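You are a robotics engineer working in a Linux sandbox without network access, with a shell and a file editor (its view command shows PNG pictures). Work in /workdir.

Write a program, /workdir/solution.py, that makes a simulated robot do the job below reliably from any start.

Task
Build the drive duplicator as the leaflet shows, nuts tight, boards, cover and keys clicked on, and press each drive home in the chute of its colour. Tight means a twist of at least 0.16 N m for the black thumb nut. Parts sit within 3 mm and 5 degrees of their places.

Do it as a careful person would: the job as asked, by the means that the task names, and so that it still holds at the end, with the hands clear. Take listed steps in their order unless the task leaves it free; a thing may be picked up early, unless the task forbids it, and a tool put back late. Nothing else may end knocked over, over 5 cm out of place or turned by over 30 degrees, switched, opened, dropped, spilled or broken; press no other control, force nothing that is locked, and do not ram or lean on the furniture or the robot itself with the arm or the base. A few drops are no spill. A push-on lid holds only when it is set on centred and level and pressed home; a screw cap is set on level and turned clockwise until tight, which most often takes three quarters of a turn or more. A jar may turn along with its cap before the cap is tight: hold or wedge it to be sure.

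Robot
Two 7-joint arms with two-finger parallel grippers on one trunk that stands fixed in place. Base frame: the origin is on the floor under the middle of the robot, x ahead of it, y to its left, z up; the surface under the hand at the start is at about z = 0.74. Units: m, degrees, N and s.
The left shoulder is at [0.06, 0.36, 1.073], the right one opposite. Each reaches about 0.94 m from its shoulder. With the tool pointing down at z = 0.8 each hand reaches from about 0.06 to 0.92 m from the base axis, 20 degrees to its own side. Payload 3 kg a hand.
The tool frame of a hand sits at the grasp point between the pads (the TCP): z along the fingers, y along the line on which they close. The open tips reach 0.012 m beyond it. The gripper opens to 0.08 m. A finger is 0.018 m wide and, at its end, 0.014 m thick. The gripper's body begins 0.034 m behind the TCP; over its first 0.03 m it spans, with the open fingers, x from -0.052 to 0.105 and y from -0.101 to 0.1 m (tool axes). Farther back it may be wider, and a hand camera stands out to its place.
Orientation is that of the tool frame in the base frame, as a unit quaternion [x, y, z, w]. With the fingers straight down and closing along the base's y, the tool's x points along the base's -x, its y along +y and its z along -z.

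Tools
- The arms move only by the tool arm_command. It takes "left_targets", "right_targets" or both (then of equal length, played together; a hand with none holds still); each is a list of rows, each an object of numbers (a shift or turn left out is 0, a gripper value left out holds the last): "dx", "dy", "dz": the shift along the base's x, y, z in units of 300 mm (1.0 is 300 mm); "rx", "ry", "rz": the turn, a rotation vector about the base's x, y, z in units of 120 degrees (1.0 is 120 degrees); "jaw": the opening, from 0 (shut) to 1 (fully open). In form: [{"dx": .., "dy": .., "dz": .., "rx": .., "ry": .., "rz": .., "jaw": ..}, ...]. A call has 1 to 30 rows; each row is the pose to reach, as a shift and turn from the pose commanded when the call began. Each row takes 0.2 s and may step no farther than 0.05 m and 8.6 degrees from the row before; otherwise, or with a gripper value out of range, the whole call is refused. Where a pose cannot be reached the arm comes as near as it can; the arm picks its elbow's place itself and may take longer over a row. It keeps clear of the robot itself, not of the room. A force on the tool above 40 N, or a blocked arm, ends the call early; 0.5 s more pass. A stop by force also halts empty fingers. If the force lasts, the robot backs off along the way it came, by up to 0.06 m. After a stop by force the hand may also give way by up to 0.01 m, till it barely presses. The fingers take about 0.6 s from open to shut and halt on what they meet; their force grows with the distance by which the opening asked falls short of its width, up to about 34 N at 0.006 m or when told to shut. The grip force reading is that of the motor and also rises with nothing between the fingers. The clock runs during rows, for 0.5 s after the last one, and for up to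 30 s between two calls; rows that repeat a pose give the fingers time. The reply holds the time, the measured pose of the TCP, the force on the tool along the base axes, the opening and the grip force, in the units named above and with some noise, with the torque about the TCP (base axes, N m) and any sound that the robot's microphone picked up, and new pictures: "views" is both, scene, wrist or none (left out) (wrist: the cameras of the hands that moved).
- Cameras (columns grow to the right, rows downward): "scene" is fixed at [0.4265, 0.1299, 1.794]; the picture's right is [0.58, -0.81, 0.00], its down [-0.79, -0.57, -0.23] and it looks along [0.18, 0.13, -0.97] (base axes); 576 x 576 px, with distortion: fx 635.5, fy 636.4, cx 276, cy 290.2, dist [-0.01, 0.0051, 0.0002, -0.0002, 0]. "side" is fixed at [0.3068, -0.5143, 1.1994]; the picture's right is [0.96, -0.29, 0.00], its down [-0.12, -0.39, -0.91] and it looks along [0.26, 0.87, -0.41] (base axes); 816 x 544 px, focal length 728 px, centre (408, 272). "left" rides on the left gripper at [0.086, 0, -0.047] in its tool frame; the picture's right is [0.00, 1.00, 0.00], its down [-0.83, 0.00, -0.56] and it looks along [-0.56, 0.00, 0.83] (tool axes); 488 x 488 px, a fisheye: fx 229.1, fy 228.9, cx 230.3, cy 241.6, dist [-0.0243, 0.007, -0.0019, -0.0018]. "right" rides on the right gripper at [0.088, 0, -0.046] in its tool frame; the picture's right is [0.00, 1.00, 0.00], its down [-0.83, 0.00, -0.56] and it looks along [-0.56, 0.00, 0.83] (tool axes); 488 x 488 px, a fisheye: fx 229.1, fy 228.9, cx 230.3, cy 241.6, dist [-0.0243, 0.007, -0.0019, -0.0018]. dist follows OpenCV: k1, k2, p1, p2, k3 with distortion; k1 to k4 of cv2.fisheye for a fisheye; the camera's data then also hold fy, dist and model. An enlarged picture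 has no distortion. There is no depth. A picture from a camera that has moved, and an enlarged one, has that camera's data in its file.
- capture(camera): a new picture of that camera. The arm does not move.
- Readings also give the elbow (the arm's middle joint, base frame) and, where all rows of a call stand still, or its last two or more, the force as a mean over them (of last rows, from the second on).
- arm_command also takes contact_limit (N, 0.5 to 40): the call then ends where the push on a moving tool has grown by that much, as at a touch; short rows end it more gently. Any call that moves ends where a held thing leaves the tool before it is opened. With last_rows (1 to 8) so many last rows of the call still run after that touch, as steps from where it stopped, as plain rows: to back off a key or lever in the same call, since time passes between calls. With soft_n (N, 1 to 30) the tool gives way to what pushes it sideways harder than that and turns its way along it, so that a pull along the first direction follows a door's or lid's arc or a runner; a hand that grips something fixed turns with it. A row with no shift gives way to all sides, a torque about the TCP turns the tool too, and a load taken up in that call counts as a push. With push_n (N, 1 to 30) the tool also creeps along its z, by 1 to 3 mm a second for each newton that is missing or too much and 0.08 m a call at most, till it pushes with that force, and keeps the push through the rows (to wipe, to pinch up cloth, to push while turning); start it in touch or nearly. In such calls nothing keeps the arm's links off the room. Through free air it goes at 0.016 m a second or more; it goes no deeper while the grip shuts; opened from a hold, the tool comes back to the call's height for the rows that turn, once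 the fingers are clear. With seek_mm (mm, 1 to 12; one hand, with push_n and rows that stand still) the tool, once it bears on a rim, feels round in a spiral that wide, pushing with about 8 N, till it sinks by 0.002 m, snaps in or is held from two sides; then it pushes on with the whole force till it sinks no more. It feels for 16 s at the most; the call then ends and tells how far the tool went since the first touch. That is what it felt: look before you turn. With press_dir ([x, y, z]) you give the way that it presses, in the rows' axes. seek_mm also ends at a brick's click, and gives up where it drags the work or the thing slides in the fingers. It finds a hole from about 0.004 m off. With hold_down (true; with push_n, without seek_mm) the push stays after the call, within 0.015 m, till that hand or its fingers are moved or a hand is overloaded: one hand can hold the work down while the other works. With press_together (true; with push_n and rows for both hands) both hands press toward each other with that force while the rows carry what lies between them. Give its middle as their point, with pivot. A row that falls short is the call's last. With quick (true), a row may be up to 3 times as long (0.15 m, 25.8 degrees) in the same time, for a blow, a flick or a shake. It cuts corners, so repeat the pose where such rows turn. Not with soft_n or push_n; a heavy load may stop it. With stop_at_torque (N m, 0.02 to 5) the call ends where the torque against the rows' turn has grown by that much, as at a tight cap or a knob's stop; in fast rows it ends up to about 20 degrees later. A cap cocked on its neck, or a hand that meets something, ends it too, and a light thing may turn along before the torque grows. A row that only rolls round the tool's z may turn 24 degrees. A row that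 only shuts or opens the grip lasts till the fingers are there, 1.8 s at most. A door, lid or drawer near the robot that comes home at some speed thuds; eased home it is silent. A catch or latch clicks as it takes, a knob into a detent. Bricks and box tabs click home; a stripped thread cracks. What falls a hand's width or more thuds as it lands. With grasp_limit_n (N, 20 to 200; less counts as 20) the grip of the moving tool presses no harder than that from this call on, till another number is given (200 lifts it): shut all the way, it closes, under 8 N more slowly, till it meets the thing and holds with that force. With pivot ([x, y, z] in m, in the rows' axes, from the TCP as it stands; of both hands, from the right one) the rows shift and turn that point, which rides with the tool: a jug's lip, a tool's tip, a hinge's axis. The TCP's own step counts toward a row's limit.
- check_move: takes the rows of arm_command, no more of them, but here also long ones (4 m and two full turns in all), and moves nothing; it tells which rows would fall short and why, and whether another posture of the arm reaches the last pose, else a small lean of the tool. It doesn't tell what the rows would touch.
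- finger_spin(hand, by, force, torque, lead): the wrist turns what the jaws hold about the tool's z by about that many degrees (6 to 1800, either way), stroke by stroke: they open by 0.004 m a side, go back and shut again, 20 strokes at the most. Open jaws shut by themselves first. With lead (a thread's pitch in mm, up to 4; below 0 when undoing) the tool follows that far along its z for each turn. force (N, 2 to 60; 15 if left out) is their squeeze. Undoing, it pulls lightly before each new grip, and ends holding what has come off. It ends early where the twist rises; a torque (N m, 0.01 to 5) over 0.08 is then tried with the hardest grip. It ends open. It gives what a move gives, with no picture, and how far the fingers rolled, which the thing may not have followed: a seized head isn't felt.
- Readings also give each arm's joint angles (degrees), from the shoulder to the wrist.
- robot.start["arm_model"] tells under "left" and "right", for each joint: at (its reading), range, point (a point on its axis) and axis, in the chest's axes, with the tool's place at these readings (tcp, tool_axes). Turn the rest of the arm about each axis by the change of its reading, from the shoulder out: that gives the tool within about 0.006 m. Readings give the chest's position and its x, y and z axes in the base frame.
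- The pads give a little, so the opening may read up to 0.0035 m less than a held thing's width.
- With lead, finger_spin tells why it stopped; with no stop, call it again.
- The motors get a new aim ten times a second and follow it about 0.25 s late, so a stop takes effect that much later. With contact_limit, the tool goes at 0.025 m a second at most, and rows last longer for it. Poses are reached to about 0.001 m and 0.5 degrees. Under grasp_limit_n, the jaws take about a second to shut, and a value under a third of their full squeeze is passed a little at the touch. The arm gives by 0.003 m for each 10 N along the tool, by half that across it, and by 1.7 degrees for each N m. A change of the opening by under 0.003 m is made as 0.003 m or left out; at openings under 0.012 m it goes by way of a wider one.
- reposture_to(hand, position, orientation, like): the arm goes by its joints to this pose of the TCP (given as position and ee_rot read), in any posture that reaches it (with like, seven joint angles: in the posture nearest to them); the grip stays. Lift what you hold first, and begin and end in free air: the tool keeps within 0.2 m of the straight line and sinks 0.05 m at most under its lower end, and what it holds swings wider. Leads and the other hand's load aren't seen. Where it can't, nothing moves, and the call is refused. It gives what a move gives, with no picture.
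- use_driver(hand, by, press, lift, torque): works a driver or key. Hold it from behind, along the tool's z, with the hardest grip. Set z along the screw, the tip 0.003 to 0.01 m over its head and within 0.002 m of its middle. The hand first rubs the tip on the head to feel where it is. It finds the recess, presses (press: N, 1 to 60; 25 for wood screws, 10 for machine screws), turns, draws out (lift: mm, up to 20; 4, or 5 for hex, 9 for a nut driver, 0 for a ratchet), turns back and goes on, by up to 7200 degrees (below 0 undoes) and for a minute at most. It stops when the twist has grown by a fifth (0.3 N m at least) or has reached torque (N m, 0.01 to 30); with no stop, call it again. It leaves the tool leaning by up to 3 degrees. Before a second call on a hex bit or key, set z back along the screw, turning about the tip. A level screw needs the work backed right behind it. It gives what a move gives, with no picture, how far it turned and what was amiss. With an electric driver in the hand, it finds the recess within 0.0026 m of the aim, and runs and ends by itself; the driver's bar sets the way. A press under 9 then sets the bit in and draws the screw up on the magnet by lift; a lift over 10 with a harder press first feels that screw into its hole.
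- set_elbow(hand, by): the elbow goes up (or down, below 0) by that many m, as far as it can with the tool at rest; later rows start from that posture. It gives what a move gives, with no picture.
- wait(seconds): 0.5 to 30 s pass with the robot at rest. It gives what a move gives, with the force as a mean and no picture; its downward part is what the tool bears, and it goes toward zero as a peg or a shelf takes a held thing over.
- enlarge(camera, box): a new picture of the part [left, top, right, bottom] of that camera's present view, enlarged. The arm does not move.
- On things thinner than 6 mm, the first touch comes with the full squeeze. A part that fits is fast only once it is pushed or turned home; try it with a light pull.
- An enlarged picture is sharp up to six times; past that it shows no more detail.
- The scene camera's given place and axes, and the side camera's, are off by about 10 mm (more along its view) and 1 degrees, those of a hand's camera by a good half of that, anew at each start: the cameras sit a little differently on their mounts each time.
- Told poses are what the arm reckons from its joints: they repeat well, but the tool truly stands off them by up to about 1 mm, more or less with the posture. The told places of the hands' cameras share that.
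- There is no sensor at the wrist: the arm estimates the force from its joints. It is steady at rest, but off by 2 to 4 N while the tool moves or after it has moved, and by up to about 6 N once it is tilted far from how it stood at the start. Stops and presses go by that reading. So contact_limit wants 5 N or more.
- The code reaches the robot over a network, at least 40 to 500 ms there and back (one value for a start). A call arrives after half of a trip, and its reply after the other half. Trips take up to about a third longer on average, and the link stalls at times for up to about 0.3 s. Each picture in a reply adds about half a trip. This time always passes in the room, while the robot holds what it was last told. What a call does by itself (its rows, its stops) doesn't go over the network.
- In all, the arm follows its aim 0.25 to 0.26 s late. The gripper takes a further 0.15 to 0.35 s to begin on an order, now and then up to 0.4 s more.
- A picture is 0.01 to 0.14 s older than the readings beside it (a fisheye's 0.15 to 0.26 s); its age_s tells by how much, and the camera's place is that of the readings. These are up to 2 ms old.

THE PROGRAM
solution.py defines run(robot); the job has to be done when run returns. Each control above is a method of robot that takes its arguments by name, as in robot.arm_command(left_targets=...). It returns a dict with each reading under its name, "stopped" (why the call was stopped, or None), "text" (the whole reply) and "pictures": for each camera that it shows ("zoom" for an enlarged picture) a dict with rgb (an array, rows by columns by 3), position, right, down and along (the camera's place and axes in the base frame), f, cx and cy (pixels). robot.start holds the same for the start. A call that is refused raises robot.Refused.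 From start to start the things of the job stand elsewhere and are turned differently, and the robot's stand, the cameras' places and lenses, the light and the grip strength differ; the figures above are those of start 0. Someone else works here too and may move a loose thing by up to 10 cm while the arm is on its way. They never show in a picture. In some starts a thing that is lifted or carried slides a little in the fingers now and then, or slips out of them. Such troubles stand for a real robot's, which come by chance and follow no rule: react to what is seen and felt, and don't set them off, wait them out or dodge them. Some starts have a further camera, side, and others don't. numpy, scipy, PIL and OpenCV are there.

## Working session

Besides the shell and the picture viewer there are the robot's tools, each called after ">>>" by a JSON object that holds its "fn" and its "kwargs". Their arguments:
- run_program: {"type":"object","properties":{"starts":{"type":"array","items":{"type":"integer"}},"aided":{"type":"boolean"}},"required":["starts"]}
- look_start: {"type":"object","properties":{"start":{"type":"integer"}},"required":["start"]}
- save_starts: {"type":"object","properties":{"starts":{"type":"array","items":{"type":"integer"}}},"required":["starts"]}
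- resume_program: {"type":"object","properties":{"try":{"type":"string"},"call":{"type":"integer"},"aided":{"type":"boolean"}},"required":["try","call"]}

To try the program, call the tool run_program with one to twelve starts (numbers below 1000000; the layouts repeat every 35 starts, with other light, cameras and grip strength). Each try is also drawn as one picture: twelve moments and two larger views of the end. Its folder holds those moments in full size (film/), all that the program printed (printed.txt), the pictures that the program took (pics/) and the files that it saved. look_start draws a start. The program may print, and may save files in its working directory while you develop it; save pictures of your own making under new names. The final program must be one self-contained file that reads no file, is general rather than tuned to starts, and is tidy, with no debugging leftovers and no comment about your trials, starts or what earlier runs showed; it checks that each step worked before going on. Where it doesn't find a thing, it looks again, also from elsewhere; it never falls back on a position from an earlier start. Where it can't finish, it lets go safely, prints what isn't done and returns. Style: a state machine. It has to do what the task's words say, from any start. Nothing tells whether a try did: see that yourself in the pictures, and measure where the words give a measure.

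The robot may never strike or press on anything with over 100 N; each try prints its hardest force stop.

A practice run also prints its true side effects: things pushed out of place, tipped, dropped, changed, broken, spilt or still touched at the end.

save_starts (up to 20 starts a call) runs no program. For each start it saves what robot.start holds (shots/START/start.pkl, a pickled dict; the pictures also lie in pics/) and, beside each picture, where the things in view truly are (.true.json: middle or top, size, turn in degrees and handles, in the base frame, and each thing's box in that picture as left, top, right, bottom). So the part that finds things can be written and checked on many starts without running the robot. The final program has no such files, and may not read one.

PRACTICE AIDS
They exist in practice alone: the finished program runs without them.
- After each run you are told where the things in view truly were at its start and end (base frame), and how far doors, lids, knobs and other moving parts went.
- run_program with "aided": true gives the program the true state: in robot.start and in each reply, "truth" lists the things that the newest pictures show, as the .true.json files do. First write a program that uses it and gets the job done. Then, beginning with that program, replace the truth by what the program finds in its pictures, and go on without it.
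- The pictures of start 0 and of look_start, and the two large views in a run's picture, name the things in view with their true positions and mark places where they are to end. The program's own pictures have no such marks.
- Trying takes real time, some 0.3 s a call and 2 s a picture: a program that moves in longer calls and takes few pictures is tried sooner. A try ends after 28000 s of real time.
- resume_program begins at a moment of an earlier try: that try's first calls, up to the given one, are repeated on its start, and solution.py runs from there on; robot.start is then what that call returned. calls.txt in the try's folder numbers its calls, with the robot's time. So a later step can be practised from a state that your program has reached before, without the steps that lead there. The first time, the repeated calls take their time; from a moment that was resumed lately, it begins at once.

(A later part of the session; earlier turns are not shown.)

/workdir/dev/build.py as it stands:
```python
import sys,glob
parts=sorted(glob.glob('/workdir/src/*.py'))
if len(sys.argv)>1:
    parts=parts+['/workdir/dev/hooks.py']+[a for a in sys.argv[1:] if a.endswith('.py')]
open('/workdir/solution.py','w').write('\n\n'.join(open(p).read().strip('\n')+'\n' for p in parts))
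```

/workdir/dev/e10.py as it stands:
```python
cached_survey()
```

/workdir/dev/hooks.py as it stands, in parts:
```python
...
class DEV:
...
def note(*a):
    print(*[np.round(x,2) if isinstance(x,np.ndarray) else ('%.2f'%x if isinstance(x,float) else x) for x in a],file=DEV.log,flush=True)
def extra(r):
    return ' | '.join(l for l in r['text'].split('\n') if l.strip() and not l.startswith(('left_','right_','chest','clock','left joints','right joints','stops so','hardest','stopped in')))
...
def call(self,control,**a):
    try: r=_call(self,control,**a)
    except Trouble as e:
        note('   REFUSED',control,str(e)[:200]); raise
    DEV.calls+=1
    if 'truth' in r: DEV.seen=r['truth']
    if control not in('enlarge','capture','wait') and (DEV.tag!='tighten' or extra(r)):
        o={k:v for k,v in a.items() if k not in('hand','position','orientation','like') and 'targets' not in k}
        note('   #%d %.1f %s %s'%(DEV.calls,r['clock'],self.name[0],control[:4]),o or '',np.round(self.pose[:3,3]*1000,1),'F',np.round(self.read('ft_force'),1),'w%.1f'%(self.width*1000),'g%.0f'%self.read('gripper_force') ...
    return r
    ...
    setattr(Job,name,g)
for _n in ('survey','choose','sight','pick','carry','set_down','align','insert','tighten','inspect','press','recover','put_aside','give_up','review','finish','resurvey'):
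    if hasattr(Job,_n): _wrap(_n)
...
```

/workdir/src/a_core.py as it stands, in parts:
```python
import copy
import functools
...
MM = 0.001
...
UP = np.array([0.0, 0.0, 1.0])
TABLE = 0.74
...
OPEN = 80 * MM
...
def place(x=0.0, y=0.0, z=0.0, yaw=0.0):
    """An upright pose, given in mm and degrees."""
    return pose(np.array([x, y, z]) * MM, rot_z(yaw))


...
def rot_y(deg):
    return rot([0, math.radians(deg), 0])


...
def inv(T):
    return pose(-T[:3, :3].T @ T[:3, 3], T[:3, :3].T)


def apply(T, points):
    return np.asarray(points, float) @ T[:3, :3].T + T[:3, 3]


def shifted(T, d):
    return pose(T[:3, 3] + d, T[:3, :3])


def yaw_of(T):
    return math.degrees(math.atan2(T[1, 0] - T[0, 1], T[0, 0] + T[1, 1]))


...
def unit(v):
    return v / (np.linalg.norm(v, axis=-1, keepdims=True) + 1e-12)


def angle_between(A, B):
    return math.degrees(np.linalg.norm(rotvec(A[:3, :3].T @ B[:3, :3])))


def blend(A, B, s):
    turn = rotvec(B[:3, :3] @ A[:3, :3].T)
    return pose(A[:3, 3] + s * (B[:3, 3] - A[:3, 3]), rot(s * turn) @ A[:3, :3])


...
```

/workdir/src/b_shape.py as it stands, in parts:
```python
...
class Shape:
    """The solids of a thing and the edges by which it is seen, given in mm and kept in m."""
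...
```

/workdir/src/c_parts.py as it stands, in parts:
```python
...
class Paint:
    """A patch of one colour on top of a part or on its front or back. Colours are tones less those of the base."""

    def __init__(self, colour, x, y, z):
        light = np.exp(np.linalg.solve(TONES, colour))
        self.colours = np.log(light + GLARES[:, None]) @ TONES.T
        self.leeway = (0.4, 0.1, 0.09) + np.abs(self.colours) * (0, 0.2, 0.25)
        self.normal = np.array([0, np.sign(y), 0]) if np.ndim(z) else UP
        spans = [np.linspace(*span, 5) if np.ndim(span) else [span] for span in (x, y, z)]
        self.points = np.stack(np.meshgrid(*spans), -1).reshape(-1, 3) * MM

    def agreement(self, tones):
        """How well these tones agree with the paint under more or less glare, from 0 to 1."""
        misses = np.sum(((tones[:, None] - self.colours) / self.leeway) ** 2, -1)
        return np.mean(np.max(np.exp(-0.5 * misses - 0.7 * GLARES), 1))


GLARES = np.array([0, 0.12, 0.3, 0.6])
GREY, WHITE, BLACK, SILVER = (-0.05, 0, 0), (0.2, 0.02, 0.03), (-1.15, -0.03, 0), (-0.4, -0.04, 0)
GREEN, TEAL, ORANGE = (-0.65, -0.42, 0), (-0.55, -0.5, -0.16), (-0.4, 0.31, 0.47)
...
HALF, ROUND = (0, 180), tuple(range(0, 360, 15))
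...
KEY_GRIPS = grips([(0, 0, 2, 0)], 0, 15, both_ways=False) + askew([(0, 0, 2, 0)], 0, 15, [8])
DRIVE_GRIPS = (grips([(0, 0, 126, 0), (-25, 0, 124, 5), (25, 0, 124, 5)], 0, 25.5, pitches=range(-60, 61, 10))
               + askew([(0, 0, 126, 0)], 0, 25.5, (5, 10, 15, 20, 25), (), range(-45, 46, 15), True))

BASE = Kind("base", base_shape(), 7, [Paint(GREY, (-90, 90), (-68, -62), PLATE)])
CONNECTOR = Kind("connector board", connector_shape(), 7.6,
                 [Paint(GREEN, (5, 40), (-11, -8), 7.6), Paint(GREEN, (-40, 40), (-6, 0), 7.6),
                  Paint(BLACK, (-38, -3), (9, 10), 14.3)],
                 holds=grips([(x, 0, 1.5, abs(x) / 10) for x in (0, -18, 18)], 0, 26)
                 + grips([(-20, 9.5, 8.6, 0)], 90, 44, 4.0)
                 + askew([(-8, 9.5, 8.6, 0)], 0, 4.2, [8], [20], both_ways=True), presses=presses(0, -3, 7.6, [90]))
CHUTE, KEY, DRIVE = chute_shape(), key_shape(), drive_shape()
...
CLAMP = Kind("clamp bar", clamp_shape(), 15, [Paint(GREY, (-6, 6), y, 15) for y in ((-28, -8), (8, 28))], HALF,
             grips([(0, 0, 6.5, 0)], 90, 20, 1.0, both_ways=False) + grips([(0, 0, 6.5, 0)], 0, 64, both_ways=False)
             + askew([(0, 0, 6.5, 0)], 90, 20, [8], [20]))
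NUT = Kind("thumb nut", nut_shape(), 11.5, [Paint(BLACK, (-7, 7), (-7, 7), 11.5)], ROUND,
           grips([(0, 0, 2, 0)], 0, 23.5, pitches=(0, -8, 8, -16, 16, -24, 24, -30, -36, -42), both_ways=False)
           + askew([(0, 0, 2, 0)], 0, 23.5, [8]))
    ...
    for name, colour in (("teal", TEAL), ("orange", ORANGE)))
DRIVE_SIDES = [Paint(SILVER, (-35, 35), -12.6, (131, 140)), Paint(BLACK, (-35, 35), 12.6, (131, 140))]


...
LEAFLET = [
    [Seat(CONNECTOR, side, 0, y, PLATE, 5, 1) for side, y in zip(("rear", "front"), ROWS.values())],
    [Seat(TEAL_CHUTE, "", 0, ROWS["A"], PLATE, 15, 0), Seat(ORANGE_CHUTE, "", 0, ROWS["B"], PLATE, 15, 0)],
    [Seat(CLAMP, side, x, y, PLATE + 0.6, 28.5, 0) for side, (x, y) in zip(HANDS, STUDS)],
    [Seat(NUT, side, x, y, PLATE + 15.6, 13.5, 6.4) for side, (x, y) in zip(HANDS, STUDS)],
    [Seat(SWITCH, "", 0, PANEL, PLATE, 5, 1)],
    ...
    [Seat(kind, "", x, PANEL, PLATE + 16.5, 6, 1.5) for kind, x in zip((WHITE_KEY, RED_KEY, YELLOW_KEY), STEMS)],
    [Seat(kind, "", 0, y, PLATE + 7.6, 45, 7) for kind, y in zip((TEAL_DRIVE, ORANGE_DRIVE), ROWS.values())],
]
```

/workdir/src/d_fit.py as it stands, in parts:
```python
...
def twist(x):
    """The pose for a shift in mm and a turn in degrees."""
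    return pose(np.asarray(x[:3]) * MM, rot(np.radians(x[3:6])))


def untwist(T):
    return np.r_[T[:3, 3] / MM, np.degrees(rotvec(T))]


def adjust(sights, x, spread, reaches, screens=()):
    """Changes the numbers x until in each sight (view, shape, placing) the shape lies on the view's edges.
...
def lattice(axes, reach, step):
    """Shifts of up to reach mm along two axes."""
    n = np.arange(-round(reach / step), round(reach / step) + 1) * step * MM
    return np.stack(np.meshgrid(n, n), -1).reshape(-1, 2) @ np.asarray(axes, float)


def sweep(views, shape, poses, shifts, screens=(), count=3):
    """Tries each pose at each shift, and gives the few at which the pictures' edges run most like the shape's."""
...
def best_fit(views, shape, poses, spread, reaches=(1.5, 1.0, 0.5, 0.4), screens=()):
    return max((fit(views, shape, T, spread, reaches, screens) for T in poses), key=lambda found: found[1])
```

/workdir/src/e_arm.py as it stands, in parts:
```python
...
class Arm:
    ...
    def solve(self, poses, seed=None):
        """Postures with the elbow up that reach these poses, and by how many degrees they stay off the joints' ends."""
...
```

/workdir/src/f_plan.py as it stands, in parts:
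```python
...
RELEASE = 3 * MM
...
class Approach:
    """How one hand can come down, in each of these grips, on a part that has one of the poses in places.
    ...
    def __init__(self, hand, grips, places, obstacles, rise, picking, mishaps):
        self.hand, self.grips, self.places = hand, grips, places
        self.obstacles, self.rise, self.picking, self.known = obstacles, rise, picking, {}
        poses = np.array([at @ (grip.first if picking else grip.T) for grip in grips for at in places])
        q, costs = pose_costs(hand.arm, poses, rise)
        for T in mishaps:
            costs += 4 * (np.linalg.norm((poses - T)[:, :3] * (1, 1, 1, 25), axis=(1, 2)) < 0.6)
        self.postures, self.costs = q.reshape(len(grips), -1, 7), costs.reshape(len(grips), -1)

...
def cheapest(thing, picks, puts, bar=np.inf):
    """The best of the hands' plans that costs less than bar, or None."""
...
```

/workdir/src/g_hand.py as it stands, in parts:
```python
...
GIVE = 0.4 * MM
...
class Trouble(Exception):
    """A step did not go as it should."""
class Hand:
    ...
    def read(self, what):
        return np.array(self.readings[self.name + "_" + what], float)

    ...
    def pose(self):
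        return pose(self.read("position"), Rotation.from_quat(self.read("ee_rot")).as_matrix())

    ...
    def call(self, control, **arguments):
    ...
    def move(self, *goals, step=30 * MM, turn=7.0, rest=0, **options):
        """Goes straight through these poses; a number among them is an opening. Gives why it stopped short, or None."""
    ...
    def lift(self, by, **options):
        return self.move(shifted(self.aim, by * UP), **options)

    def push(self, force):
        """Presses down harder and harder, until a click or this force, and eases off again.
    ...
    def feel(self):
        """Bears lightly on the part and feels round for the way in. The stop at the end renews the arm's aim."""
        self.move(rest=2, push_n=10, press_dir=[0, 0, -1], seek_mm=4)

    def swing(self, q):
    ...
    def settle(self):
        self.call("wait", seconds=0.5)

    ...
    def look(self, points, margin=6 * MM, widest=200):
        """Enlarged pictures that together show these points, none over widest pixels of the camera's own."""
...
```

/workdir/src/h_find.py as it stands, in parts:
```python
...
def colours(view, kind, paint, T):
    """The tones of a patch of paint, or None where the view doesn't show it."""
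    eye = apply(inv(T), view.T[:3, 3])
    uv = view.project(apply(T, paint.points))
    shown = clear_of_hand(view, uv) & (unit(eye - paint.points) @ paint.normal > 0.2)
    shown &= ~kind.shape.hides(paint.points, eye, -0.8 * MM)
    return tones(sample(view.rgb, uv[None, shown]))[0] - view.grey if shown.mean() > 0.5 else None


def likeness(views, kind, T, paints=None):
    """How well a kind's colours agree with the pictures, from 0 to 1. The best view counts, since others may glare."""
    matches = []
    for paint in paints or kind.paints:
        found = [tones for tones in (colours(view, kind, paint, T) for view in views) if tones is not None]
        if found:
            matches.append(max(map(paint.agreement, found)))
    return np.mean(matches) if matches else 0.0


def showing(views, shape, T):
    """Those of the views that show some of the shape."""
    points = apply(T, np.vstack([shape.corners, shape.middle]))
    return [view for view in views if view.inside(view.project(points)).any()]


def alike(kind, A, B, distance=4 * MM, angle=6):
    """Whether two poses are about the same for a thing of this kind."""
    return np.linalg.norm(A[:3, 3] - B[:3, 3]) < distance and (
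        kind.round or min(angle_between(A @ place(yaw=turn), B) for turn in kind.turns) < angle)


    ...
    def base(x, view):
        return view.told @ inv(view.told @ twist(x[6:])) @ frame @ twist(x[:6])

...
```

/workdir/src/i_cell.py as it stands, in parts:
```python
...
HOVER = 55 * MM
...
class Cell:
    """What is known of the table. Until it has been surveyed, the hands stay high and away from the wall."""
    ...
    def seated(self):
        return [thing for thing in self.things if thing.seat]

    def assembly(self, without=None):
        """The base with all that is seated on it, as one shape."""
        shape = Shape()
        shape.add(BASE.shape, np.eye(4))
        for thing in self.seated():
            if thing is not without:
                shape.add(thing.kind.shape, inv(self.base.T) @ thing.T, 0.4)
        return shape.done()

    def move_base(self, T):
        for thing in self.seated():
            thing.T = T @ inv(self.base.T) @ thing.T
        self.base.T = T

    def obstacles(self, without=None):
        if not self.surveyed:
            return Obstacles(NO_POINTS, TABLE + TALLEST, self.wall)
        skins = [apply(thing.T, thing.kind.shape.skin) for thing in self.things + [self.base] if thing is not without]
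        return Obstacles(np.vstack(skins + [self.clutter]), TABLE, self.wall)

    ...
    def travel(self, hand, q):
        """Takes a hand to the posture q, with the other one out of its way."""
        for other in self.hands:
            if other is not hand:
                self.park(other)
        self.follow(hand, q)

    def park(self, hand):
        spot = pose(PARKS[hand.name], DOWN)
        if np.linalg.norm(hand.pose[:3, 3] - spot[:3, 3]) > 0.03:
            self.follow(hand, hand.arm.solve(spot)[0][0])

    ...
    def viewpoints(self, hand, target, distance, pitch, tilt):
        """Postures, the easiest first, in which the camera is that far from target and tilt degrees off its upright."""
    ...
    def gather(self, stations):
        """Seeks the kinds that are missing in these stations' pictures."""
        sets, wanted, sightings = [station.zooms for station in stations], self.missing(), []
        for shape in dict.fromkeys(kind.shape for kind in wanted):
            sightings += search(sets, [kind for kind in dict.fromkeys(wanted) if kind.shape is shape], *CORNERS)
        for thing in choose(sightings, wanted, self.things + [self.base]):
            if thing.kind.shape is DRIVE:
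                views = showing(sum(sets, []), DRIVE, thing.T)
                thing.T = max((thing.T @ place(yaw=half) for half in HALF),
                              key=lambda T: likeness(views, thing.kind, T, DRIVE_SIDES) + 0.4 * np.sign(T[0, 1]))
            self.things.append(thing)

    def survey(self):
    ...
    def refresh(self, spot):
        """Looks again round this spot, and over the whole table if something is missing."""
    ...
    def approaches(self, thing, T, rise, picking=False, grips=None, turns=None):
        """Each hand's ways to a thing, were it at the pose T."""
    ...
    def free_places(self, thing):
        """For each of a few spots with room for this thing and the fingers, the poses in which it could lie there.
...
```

View /workdir/v/a.png

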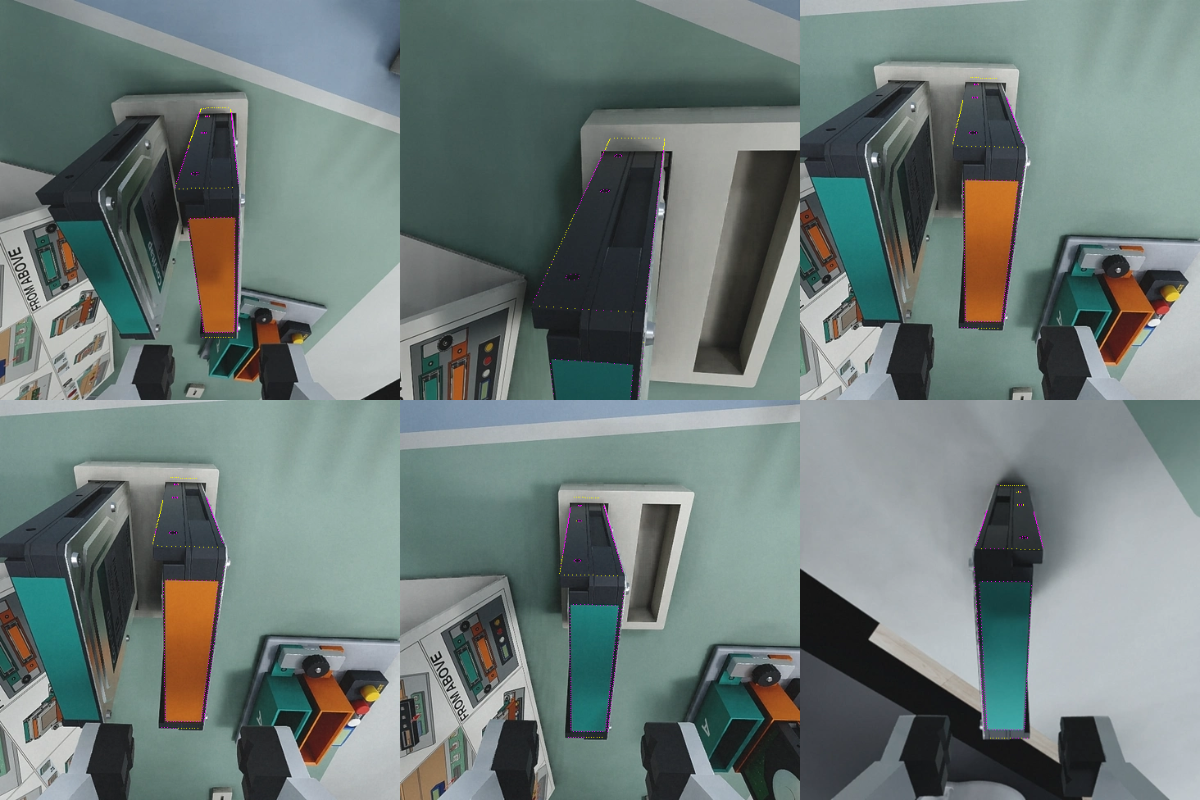

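```bash
cd /workdir; cp -r src src_020; python3 - <<'E'
def sub(p,a,b):
    p='/workdir/src/'+p; s=open(p).read(); assert s.count(a)==1,(p,a,s.count(a)); open(p,'w').write(s.replace(a,b))
sub('c_parts.py','''DRIVE_SIDES = [Paint(SILVER, (-35, 35), -12.6, (131, 140)), Paint(BLACK, (-35, 35), 12.6, (131, 140))]
''','')
sub('c_parts.py','''"""A patch of one colour on top of a part or on its front or back. Colours are tones less those of the base."""''','''"""A patch of one colour on top of a part. Colours are tones less those of the base."""''')
sub('c_parts.py','''        self.normal = np.array([0, np.sign(y), 0]) if np.ndim(z) else UP
''','')
sub('c_parts.py','''GREY, WHITE, BLACK, SILVER = (-0.05, 0, 0), (0.2, 0.02, 0.03), (-1.15, -0.03, 0), (-0.4, -0.04, 0)''','''GREY, WHITE, BLACK = (-0.05, 0, 0), (0.2, 0.02, 0.03), (-1.15, -0.03, 0)''')
sub('c_parts.py','PLATE + 7.6, 45, 7)','PLATE + 8.5, 44, 3)')
sub('c_parts.py','0, 25.5, pitches','0, 26, pitches')
sub('c_parts.py','0, 25.5, (5, 10','0, 26, (5, 10')
sub('h_find.py','(unit(eye - paint.points) @ paint.normal > 0.2)','(unit(eye - paint.points)[:, 2] > 0.2)')
sub('h_find.py','def likeness(views, kind, T, paints=None):','def likeness(views, kind, T):')
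sub('h_find.py','for paint in paints or kind.paints:','for paint in kind.paints:')
sub('i_cell.py','''        for thing in choose(sightings, wanted, self.things + [self.base]):
            if thing.kind.shape is DRIVE:
                views = showing(sum(sets, []), DRIVE, thing.T)
                thing.T = max((thing.T @ place(yaw=half) for half in HALF),
                              key=lambda T: likeness(views, thing.kind, T, DRIVE_SIDES) + 0.4 * np.sign(T[0, 1]))
            self.things.append(thing)
''','''        self.things += choose(sightings, wanted, self.things + [self.base])
''')
sub('i_cell.py','''        """The base with all that is seated on it, as one shape."""
        shape = Shape()
        shape.add(BASE.shape, np.eye(4))
        for thing in self.seated():
            if thing is not without:
                shape.add(thing.kind.shape, inv(self.base.T) @ thing.T, 0.4)
''','''        """The base with all that is seated on it, as one shape. Edges that are faint or can shift don't count."""
        shape, faint = Shape(), [CLAMP, NUT] + [CONNECTOR] * any(thing.kind.shape is CHUTE for thing in self.seated())
        shape.add(BASE.shape, np.eye(4))
        for thing in self.seated():
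            if thing is not without:
                shape.add(thing.kind.shape, inv(self.base.T) @ thing.T, 0.4 * (thing.kind not in faint))
''')
sub('f_plan.py','''            costs += 4 * (np.linalg.norm((poses - T)[:, :3] * (1, 1, 1, 25), axis=(1, 2)) < 0.6)''',
'''            costs += 3 * (np.linalg.norm((poses - T)[:, :2] * (1, 1, 1, 25), axis=(1, 2)) < 0.5)''')
sub('g_hand.py','''        """Bears lightly on the part and feels round for the way in. The stop at the end renews the arm's aim."""
        self.move(rest=2, push_n=10, press_dir=[0, 0, -1], seek_mm=4)
''','''        """Bears lightly on the part, feels round for the way in, and eases off again."""
        self.move(rest=2, push_n=10, press_dir=[0, 0, -1], seek_mm=4)
        self.aim = shifted(self.pose, -10 * GIVE * UP)
        self.lift(10 * GIVE, rest=1)
''')
E
cat > src/j_job.py <<'E'
# ---------------------------------------------------------------- the job, state by state

TOUCH = 7.0
PUSHES = (28.0, 35.0)
ON_TABLE = (6, 6, 1.0, 0.2, 0.2, 6)
MOST_SETBACKS = 7
SWING, RUN_DOWN, TIGHT = 66, 2040, 0.18


def measure(views, shape, T, screens, reach):
    """The pose of a shape that stands on the table within reach mm of T, and its share of edges found."""
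    yaws = np.arange(-(reach // 3), reach // 3 + 1) * 1.5
    poses = sweep(views, shape, [T @ place(yaw=yaw) for yaw in yaws], lattice(np.eye(3)[:2], reach, 0.8), screens, 2)
    return best_fit(views, shape, poses, (6, 6, 3, 2, 2, 6) if shape is DRIVE else ON_TABLE, screens=screens)


def measure_askew(hand, views):
    """Finds how far a part that was gripped askew has lined up with the pads. Gives its share of edges found."""
    shape, grip, tool = hand.thing.kind.shape, hand.grip, views[0].tool
    holds = [hand.hold] + [inv(blend(grip.first, grip.T, share)) for share in np.linspace(0, 1, 13)]
    poses = sweep(views, shape, [tool @ hold for hold in holds], lattice(tool[:3, :2].T, 4, 0.8))
    T, support = best_fit(views, shape, poses, (2, 2, 2, 2, 2, 2))
    hand.hold = inv(tool) @ T
    return support


def measure_hold(hand, views, screens=()):
    """Finds how the part sits in the fingers: as before, unless it has slid. Gives its share of edges found."""
    shape, tool = hand.thing.kind.shape, views[0].tool
    pads, own = tool @ place(z=7), place(z=-7) @ hand.hold
    sights = [(view, shape, lambda x, _: pads @ twist(x) @ own) for view in views]
    across, upright = tool[:3, :2].T, [tool[:3, 0], UP]
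    fine = np.linspace(-3, 3, 1 + 2 * math.ceil(np.linalg.norm(own[:3, 3]) / 0.02))

    def fits(x, tilts, shifts, spread):
        poses = sweep(views, shape, [pads @ twist(x) @ pose(R=rot_y(tilt)) @ own for tilt in tilts], shifts, screens)
        return [adjust(sights, untwist(inv(pads) @ T @ inv(own)), spread, (1.2, 0.8, 0.5, 0.4), screens) for T in poses]

    def best(found):
        return max(found, key=lambda fitted: fitted[1])

    x, support = best(fits(np.zeros(6), fine, lattice(across, 2, 0.5), (2, 1, 0.25, 1, 2, 2)))
    if support < 0.7 or abs(x[0]) > 1.5 or shape is DRIVE:
        loose = (2, 1, 5, 2, 10, 3)
        found = [(x, support + 0.05)] + fits(np.zeros(6), range(-24, 25, 3), lattice(upright, 7, 0.7), loose)
        for _ in range(2):
            found += fits(best(found)[0], fine, lattice(upright, 3, 0.5), loose)
        x, support = best(found)
    hand.hold = place(z=7) @ twist(x) @ own
    return support


class Job:
    """The state machine. Each state is a method that gives the next one; a Trouble leads to recover."""

    def __init__(self, robot):
        self.cell = Cell(robot)
        self.plan, self.seat, self.hand, self.thing = None, None, None, None
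        self.setbacks, self.trouble, self.attempts = 0, None, 0

    def run(self):
        state = self.survey
        while state:
            try:
                state = state()
            except Trouble as trouble:
                self.setbacks += 1
                self.trouble = trouble if self.setbacks <= MOST_SETBACKS + 1 else self.trouble
                state = self.recover if self.setbacks <= MOST_SETBACKS + 3 else self.let_go
        if self.open_seats():
            print("Stopped:", self.trouble)
            print("Not done:", ", ".join(seat.name for step in self.open_seats() for seat in step))

    # ---- helpers

    def open_seats(self):
        filled = [thing.seat for thing in self.cell.seated()]
        return [step for step in ([seat for seat in step if seat not in filled] for step in LEAFLET) if step]

    def home(self):
        """The pose that the part has when it is right home."""
        seat = self.cell.base.T @ self.seat.T
        return min((seat @ place(yaw=turn) for turn in self.seat.kind.turns),
                   key=lambda T: angle_between(T, self.plan.goal))

    def height(self):
        """How far the part in the hand is above the place to which it should slide freely."""
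        return (self.hand.pose @ self.hand.hold - self.home())[2, 3] - self.seat.rest

    def go_over(self, hand, T, q):
        self.cell.travel(hand, hand.arm.solve(T, q)[0][0])

    def release(self, gap):
        hand = self.hand
        hand.move(max(hand.width, hand.grip.width) + gap, rest=1)
        hand.thing = None
        hand.move(hand.aim @ place(z=-4), step=4 * MM)
        hand.lift(HOVER)

    def look_at_load(self):
        hand = self.hand
        hand.settle()
        if hand.width < hand.grip.width - 2.5 * MM:
            raise Trouble(f"the {self.thing.kind.name} has slipped out of the fingers")
        return hand.look(apply(hand.pose @ hand.hold, self.thing.kind.shape.corners), 10 * MM)

    def look_at_base(self, assembly):
        near = apply(self.cell.base.T, assembly.point)
        return self.hand.look(near[np.linalg.norm((near - self.home()[:3, 3])[:, :2], axis=1) < 0.11], 5 * MM)

    def find_base(self, views, assembly, screens):
        """Corrects the base's pose from these pictures. Gives its share of edges found."""
        for reach, enough in ((4, 0.6), (15, 0.48)):
            T, support = measure(views, assembly, self.cell.base.T, screens, reach)
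            if support > enough:
                self.cell.move_base(T)
                break
        return support

    # ---- states

    def survey(self):
        self.cell.survey()
        return self.choose

    def choose(self):
        """Picks the next move from the leaflet's first open step."""
        self.hand, self.thing, self.attempts = None, None, 0
        if not self.open_seats() or self.setbacks > MOST_SETBACKS:
            return self.finish
        seats = self.open_seats()[0]
        self.plan, self.seat = self.cell.plan(seats)
        if not self.plan:
            raise Trouble(f"no way was found to fit the {seats[0].name}")
        self.hand, self.thing = self.plan.hand, self.plan.thing
        return self.sight

    def sight(self):
        """Looks at the part from just above it."""
        plan, hand, thing = self.plan, self.hand, self.thing
        shape, screens = thing.kind.shape, self.cell.screens(thing)
        self.go_over(hand, shifted(plan.start @ plan.grip.first, HOVER * UP), plan.first)
        hand.move(plan.grip.opening, rest=1)
        views = hand.look(apply(thing.T, shape.corners), 12 * MM)
        T, support = measure(views, shape, thing.T, screens, 12)
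        self.report("sight", T, support, likeness(views, thing.kind, T))
        if shape is DRIVE:
            turned, other = measure(views, shape, T @ place(yaw=180), screens, 6)
            if other > max(0.5, support + 0.04):
                thing.T = turned
                return self.choose
        if support < 0.5:
            raise Trouble(f"the {thing.kind.name} is not where it was")
        if thing.kind.round:
            T = pose(T[:3, 3], thing.T[:3, :3])
        plan.start, thing.T = T @ inv(thing.T) @ plan.start, T
        return self.pick

    def pick(self):
        hand, thing, grip = self.hand, self.thing, self.plan.grip
        goal = self.plan.start @ grip.first
        hand.move(shifted(goal, 45 * MM * UP))
        if hand.move(goal, contact_limit=TOUCH) and hand.pose[2, 3] > goal[2, 3] + 1.5 * MM:
            raise Trouble(f"the fingers met something on their way down to the {thing.kind.name}")
        hand.move(0, rest=1)
        if not max(0.5 * MM, grip.width - 4 * MM) < hand.width < grip.widest + 2 * MM:
            raise Trouble(f"the fingers did not get hold of the {thing.kind.name}")
        hand.thing, hand.grip, hand.hold = thing, grip, inv(grip.T)
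        if hand.lift(HOVER):
            raise Trouble(f"the {thing.kind.name} did not come up")
        if grip.askew:
            own = measure_askew(hand, self.look_at_load())
            self.report("gauge", hand.pose @ hand.hold, own, untwist(hand.hold @ hand.grip.T))
        return self.carry

    def carry(self):
        plan = self.plan
        self.go_over(self.hand, shifted(plan.goal @ inv(self.hand.hold), plan.rise * UP), plan.last)
        return self.align if self.seat else self.set_down

    def set_down(self):
        """Puts the part on a free spot, from where it can be gripped anew."""
        hand, goal = self.hand, self.plan.goal
        own = measure_hold(hand, self.look_at_load())
        self.report("down", hand.pose @ hand.hold, own, untwist(hand.hold @ hand.grip.T))
        hand.move(shifted(goal @ inv(hand.hold), 15 * MM * UP))
        hand.move(shifted(goal @ inv(hand.hold), -2 * MM * UP), contact_limit=TOUCH, step=4 * MM)
        self.thing.T, self.thing.relays = goal, self.thing.relays + 1
        self.release(10 * MM)
        return self.choose

    def align(self):
        """Brings the part over its seat, seeing both in the same pictures."""
        hand, shape, assembly = self.hand, self.thing.kind.shape, self.cell.assembly()
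        for _ in range(4):
            views = self.look_at_load() + self.look_at_base(assembly)
            own = measure_hold(hand, views, [(assembly, self.cell.base.T, 0)])
            held = views[0].tool @ hand.hold
            support = self.find_base(views, assembly, [(shape, held, MM)])
            self.report("align", held, own, support, untwist(hand.hold @ hand.grip.T))
            if own < 0.4:
                raise Trouble(f"the {self.thing.kind.name} does not sit right in the fingers")
            if support < 0.48:
                raise Trouble("the base is not where it was")
            over = shifted(self.home(), (self.seat.entry + 5 * MM) * UP)
            hand.move(over @ inv(hand.hold))
            if np.linalg.norm((over - held)[:2, 3]) < 2 * MM and angle_between(over, held) < 2:
                break
        return self.insert

    def insert(self):
        """Lowers the part into its seat. If it comes to bear too high, it is aligned anew, then felt into place."""
        hand, seat = self.hand, self.seat
        hand.clicks, self.attempts = 0, self.attempts + 1
        hand.move(shifted(self.home() @ inv(hand.hold), (seat.rest - 2 * MM) * UP), contact_limit=TOUCH, step=4 * MM)
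        hand.settle()
        self.report("touch", hand.pose @ hand.hold, self.height() / MM)
        leeway = 8 * MM if seat.kind.shape is DRIVE else 2.5 * MM
        if self.height() > leeway and self.attempts > 1 and seat.kind.shape is not DRIVE:
            hand.feel()
            self.report("seek", hand.pose @ hand.hold, self.height() / MM)
        if self.height() < leeway:
            return self.tighten if seat.kind is NUT else self.seat_part
        hand.lift(max(5 * MM, seat.entry - seat.rest + 8 * MM - self.height()))
        if self.attempts > 2:
            raise Trouble(f"the {seat.name} did not go into its place")
        return self.align

    def seat_part(self):
        """Clicks the part on if the fingers hold it near its middle, and lets go."""
        hand, kind = self.hand, self.thing.kind
        if kind.presses and kind.shape is not DRIVE and abs(hand.grip.T[0, 3]) < 0.04:
            hand.push(PUSHES[0])
            self.report("push", hand.pose @ hand.hold, self.height() / MM)
        self.thing.T = self.home()
        self.release(RELEASE + MM)
        return self.press if kind.presses and not hand.clicks else self.inspect

    def press(self):
        """Presses on the part's middle with the fingertips until it clicks."""
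        thing = self.thing
        ways = self.cell.approaches(thing, shifted(thing.T, self.seat.rest * UP), 20 * MM, grips=thing.kind.presses)
        plan = cheapest(thing, ways, ways)
        if not plan:
            raise Trouble(f"no way was found to press the {self.seat.name} home")
        hand, goal = plan.hand, plan.goal @ plan.grip.T
        self.go_over(hand, shifted(goal, 20 * MM * UP), plan.last)
        self.hand, hand.clicks = hand, 0
        hand.move(plan.grip.width, rest=1)
        for force in PUSHES:
            if not hand.clicks:
                hand.move(shifted(goal, -5 * MM * UP), contact_limit=TOUCH)
                hand.settle()
                self.report("tips", thing.T, (hand.pose - goal)[2, 3] / MM)
                hand.push(force)
                self.report("press", thing.T, (hand.pose - goal)[2, 3] / MM)
                hand.move(shifted(goal, 8 * MM * UP))
        hand.lift(HOVER)
        hand.move(OPEN / 2)
        if not hand.clicks:
            raise Trouble(f"the {self.seat.name} did not click home")
        return self.inspect

    def tighten(self):
        """Runs the nut down in strokes that keep the fingers off the chutes, the last ones short, until it is tight.

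        The twist is the torque that leaves the arm when the fingers open after a stroke."""
        hand, seat = self.hand, self.seat
        end, loose = shifted(hand.aim @ place(yaw=SWING / 2), -5 * MM * UP), hand.grip.width + 5 * MM
        hand.move(shifted(end, 5 * MM * UP), loose, turn=10)
        hand.thing, self.thing.T, turned, twists = None, self.home(), 0, [0.0]
        while np.sum(np.array(twists[-4:]) > TIGHT) < 3:
            stroke = 12 if twists[-1] > TIGHT / 2 else SWING if turned < RUN_DOWN else 22
            if hand.move(end @ place(yaw=-stroke), 0, end, turn=17, rest=2) or turned > 1.4 * RUN_DOWN:
                raise Trouble(f"the {seat.name} did not come tight")
            held, lag = hand.read("moment")[2], yaw_of(hand.pose @ inv(end))
            hand.move(loose, rest=2)
            turned += stroke
            twists.append(held - hand.read("moment")[2])
            self.spin(turned, stroke, held, twists[-1], lag - yaw_of(hand.pose @ inv(end)), end)
        hand.move(end @ place(yaw=-SWING / 2), turn=17)
        hand.lift(HOVER)
        return self.inspect

    def inspect(self):
        """Sees whether the part sits in its place, if need be from other sides too."""
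        cell, thing, hand = self.cell, self.thing, self.hand
        shape, rest = thing.kind.shape, cell.assembly()
        for attempt in range(3):
            hand.settle()
            views = hand.look(apply(thing.T, shape.corners), 12 * MM) + self.look_at_base(rest)
            self.find_base(views, rest, [(shape, thing.T, MM)])
            T, support = fit(views, shape, self.home(), (3, 3, 3, 2, 2, 3), screens=[(rest, cell.base.T, 0)])
            self.report("inspect", T, support, untwist(inv(self.home()) @ T))
            if support > 0.5 and alike(thing.kind, T, self.home(), 2.8 * MM, 4.5):
                thing.T, thing.seat, self.setbacks = self.home(), self.seat, 0
                return self.choose
            postures = cell.viewpoints(hand, apply(thing.T, shape.high * UP), 0.2, -15, 0)
            if postures and attempt < 2:
                cell.travel(hand, postures[attempt * len(postures) // 2])
        raise Trouble(f"the {self.seat.name} does not sit in its place")

    def recover(self):
        """Gets the hands clear, looks at the table anew, and puts down what is held."""
        cell = self.cell
        if not cell.surveyed:
            return self.survey
        if self.hand:
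            cell.mishaps.append(self.hand.pose)
        for hand in cell.hands:
            hand.settle()
            hand.aim = hand.pose
            if hand.thing and hand.width < hand.grip.width - 2.5 * MM:
                hand.thing = None
            if hand.pose[2, 3] < TABLE + 0.25:
                if not hand.thing and hand.jaw < hand.width - MM:
                    hand.move(hand.width + 6 * MM, rest=1)
                hand.lift(HOVER)
        cell.refresh((self.hand.pose if self.hand else cell.base.T)[:2, 3])
        return self.put_aside if self.hand and self.hand.thing else self.choose

    def put_aside(self):
        hand, thing = self.hand, self.thing
        for places in self.cell.free_places(thing):
            way = Approach(hand, [hand.grip], places, self.cell.obstacles(thing), 20 * MM, False, [])
            self.plan, self.seat = cheapest(thing, [way], [way]), None
            if self.plan:
                return self.carry
        raise Trouble(f"no room was found to put the {thing.kind.name} down")

    def let_go(self):
        """The last resort: sets down what is held right where the hand is, and draws the hands up."""
        for hand in self.cell.hands:
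            with contextlib.suppress(Trouble):
                if hand.thing:
                    hand.lift(TABLE - (hand.pose @ hand.hold)[2, 3], contact_limit=TOUCH)
                hand.move(hand.width + 8 * MM, rest=1)
                hand.lift(max(0, TABLE + 0.25 - hand.pose[2, 3]))

    def finish(self):
        for hand in self.cell.hands:
            self.cell.park(hand)

    def report(self, *what):
        pass

    def spin(self, *what):
        pass


def run(robot):
    Job(robot).run()
E
sed -i 's/^import copy$/import contextlib\nimport copy/' src/a_core.py
python3 - <<'E'
p='/workdir/dev/hooks.py'; s=open(p).read()
s=s.replace("(DEV.tag!='tighten' or extra(r))","(DEV.tag!='tighten' or extra(r) or r['stopped'])")
s=s.replace("extra(r)[:400])","extra(r)[:400],*(['STOP:',r['stopped'][:90]] if r['stopped'] else []))")
s=s.replace("'give_up','review'","'let_go','seat_part','review'")
s+='''
def spin(self,turned,stroke,held,tw,lag,end):
    more=[]
    if turned>2040:
        DEV.seen=self.hand.call("enlarge",camera=self.hand.name,box=[130,200,330,400]).get("truth",[])
        more=[[t["yaw"] for t in DEV.seen if "base" in t["name"]],[(t["yaw"],t["foot_top_z"][0]) for t in DEV.seen if ("nut" in t["name"] or "clamp" in t["name"]) and np.linalg.norm(np.subtract(t["centre"],end[:3,3]))<0.03]]
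    note('  spin',turned,stroke,'held',float(held),'tw %.3f'%tw,'lag',float(lag),*more)
Job.spin=spin
'''
open(p,'w').write(s)
E
python3 dev/build.py dev/e10.py; python3 -m pyflakes solution.py 2>&1 | head
```

```text
python3.13: No module named pyflakes
```

```bash
cd /workdir; python3 - <<'E'
def sub(p,a,b):
    p='/workdir/src/'+p; s=open(p).read(); assert s.count(a)==1,(p,a,s.count(a)); open(p,'w').write(s.replace(a,b))
sub('j_job.py','''            if hand.move(end @ place(yaw=-stroke), 0, end, turn=17, rest=2) or turned > 1.4 * RUN_DOWN:
                raise Trouble(f"the {seat.name} did not come tight")
''','''            if turned > 1.5 * RUN_DOWN:
                self.setbacks = MOST_SETBACKS
                raise Trouble(f"the {seat.name} did not come tight")
            stopped = hand.move(end @ place(yaw=-stroke), 0, end, turn=17, rest=2)
''')
sub('j_job.py','''            twists.append(held - hand.read("moment")[2])
''','''            twists.append(0.0 if stopped else held - hand.read("moment")[2])
''')
E
python3 dev/build.py dev/e10.py; python3 -c "import solution" ; rm -f log.txt
```

```text
(no output)
```

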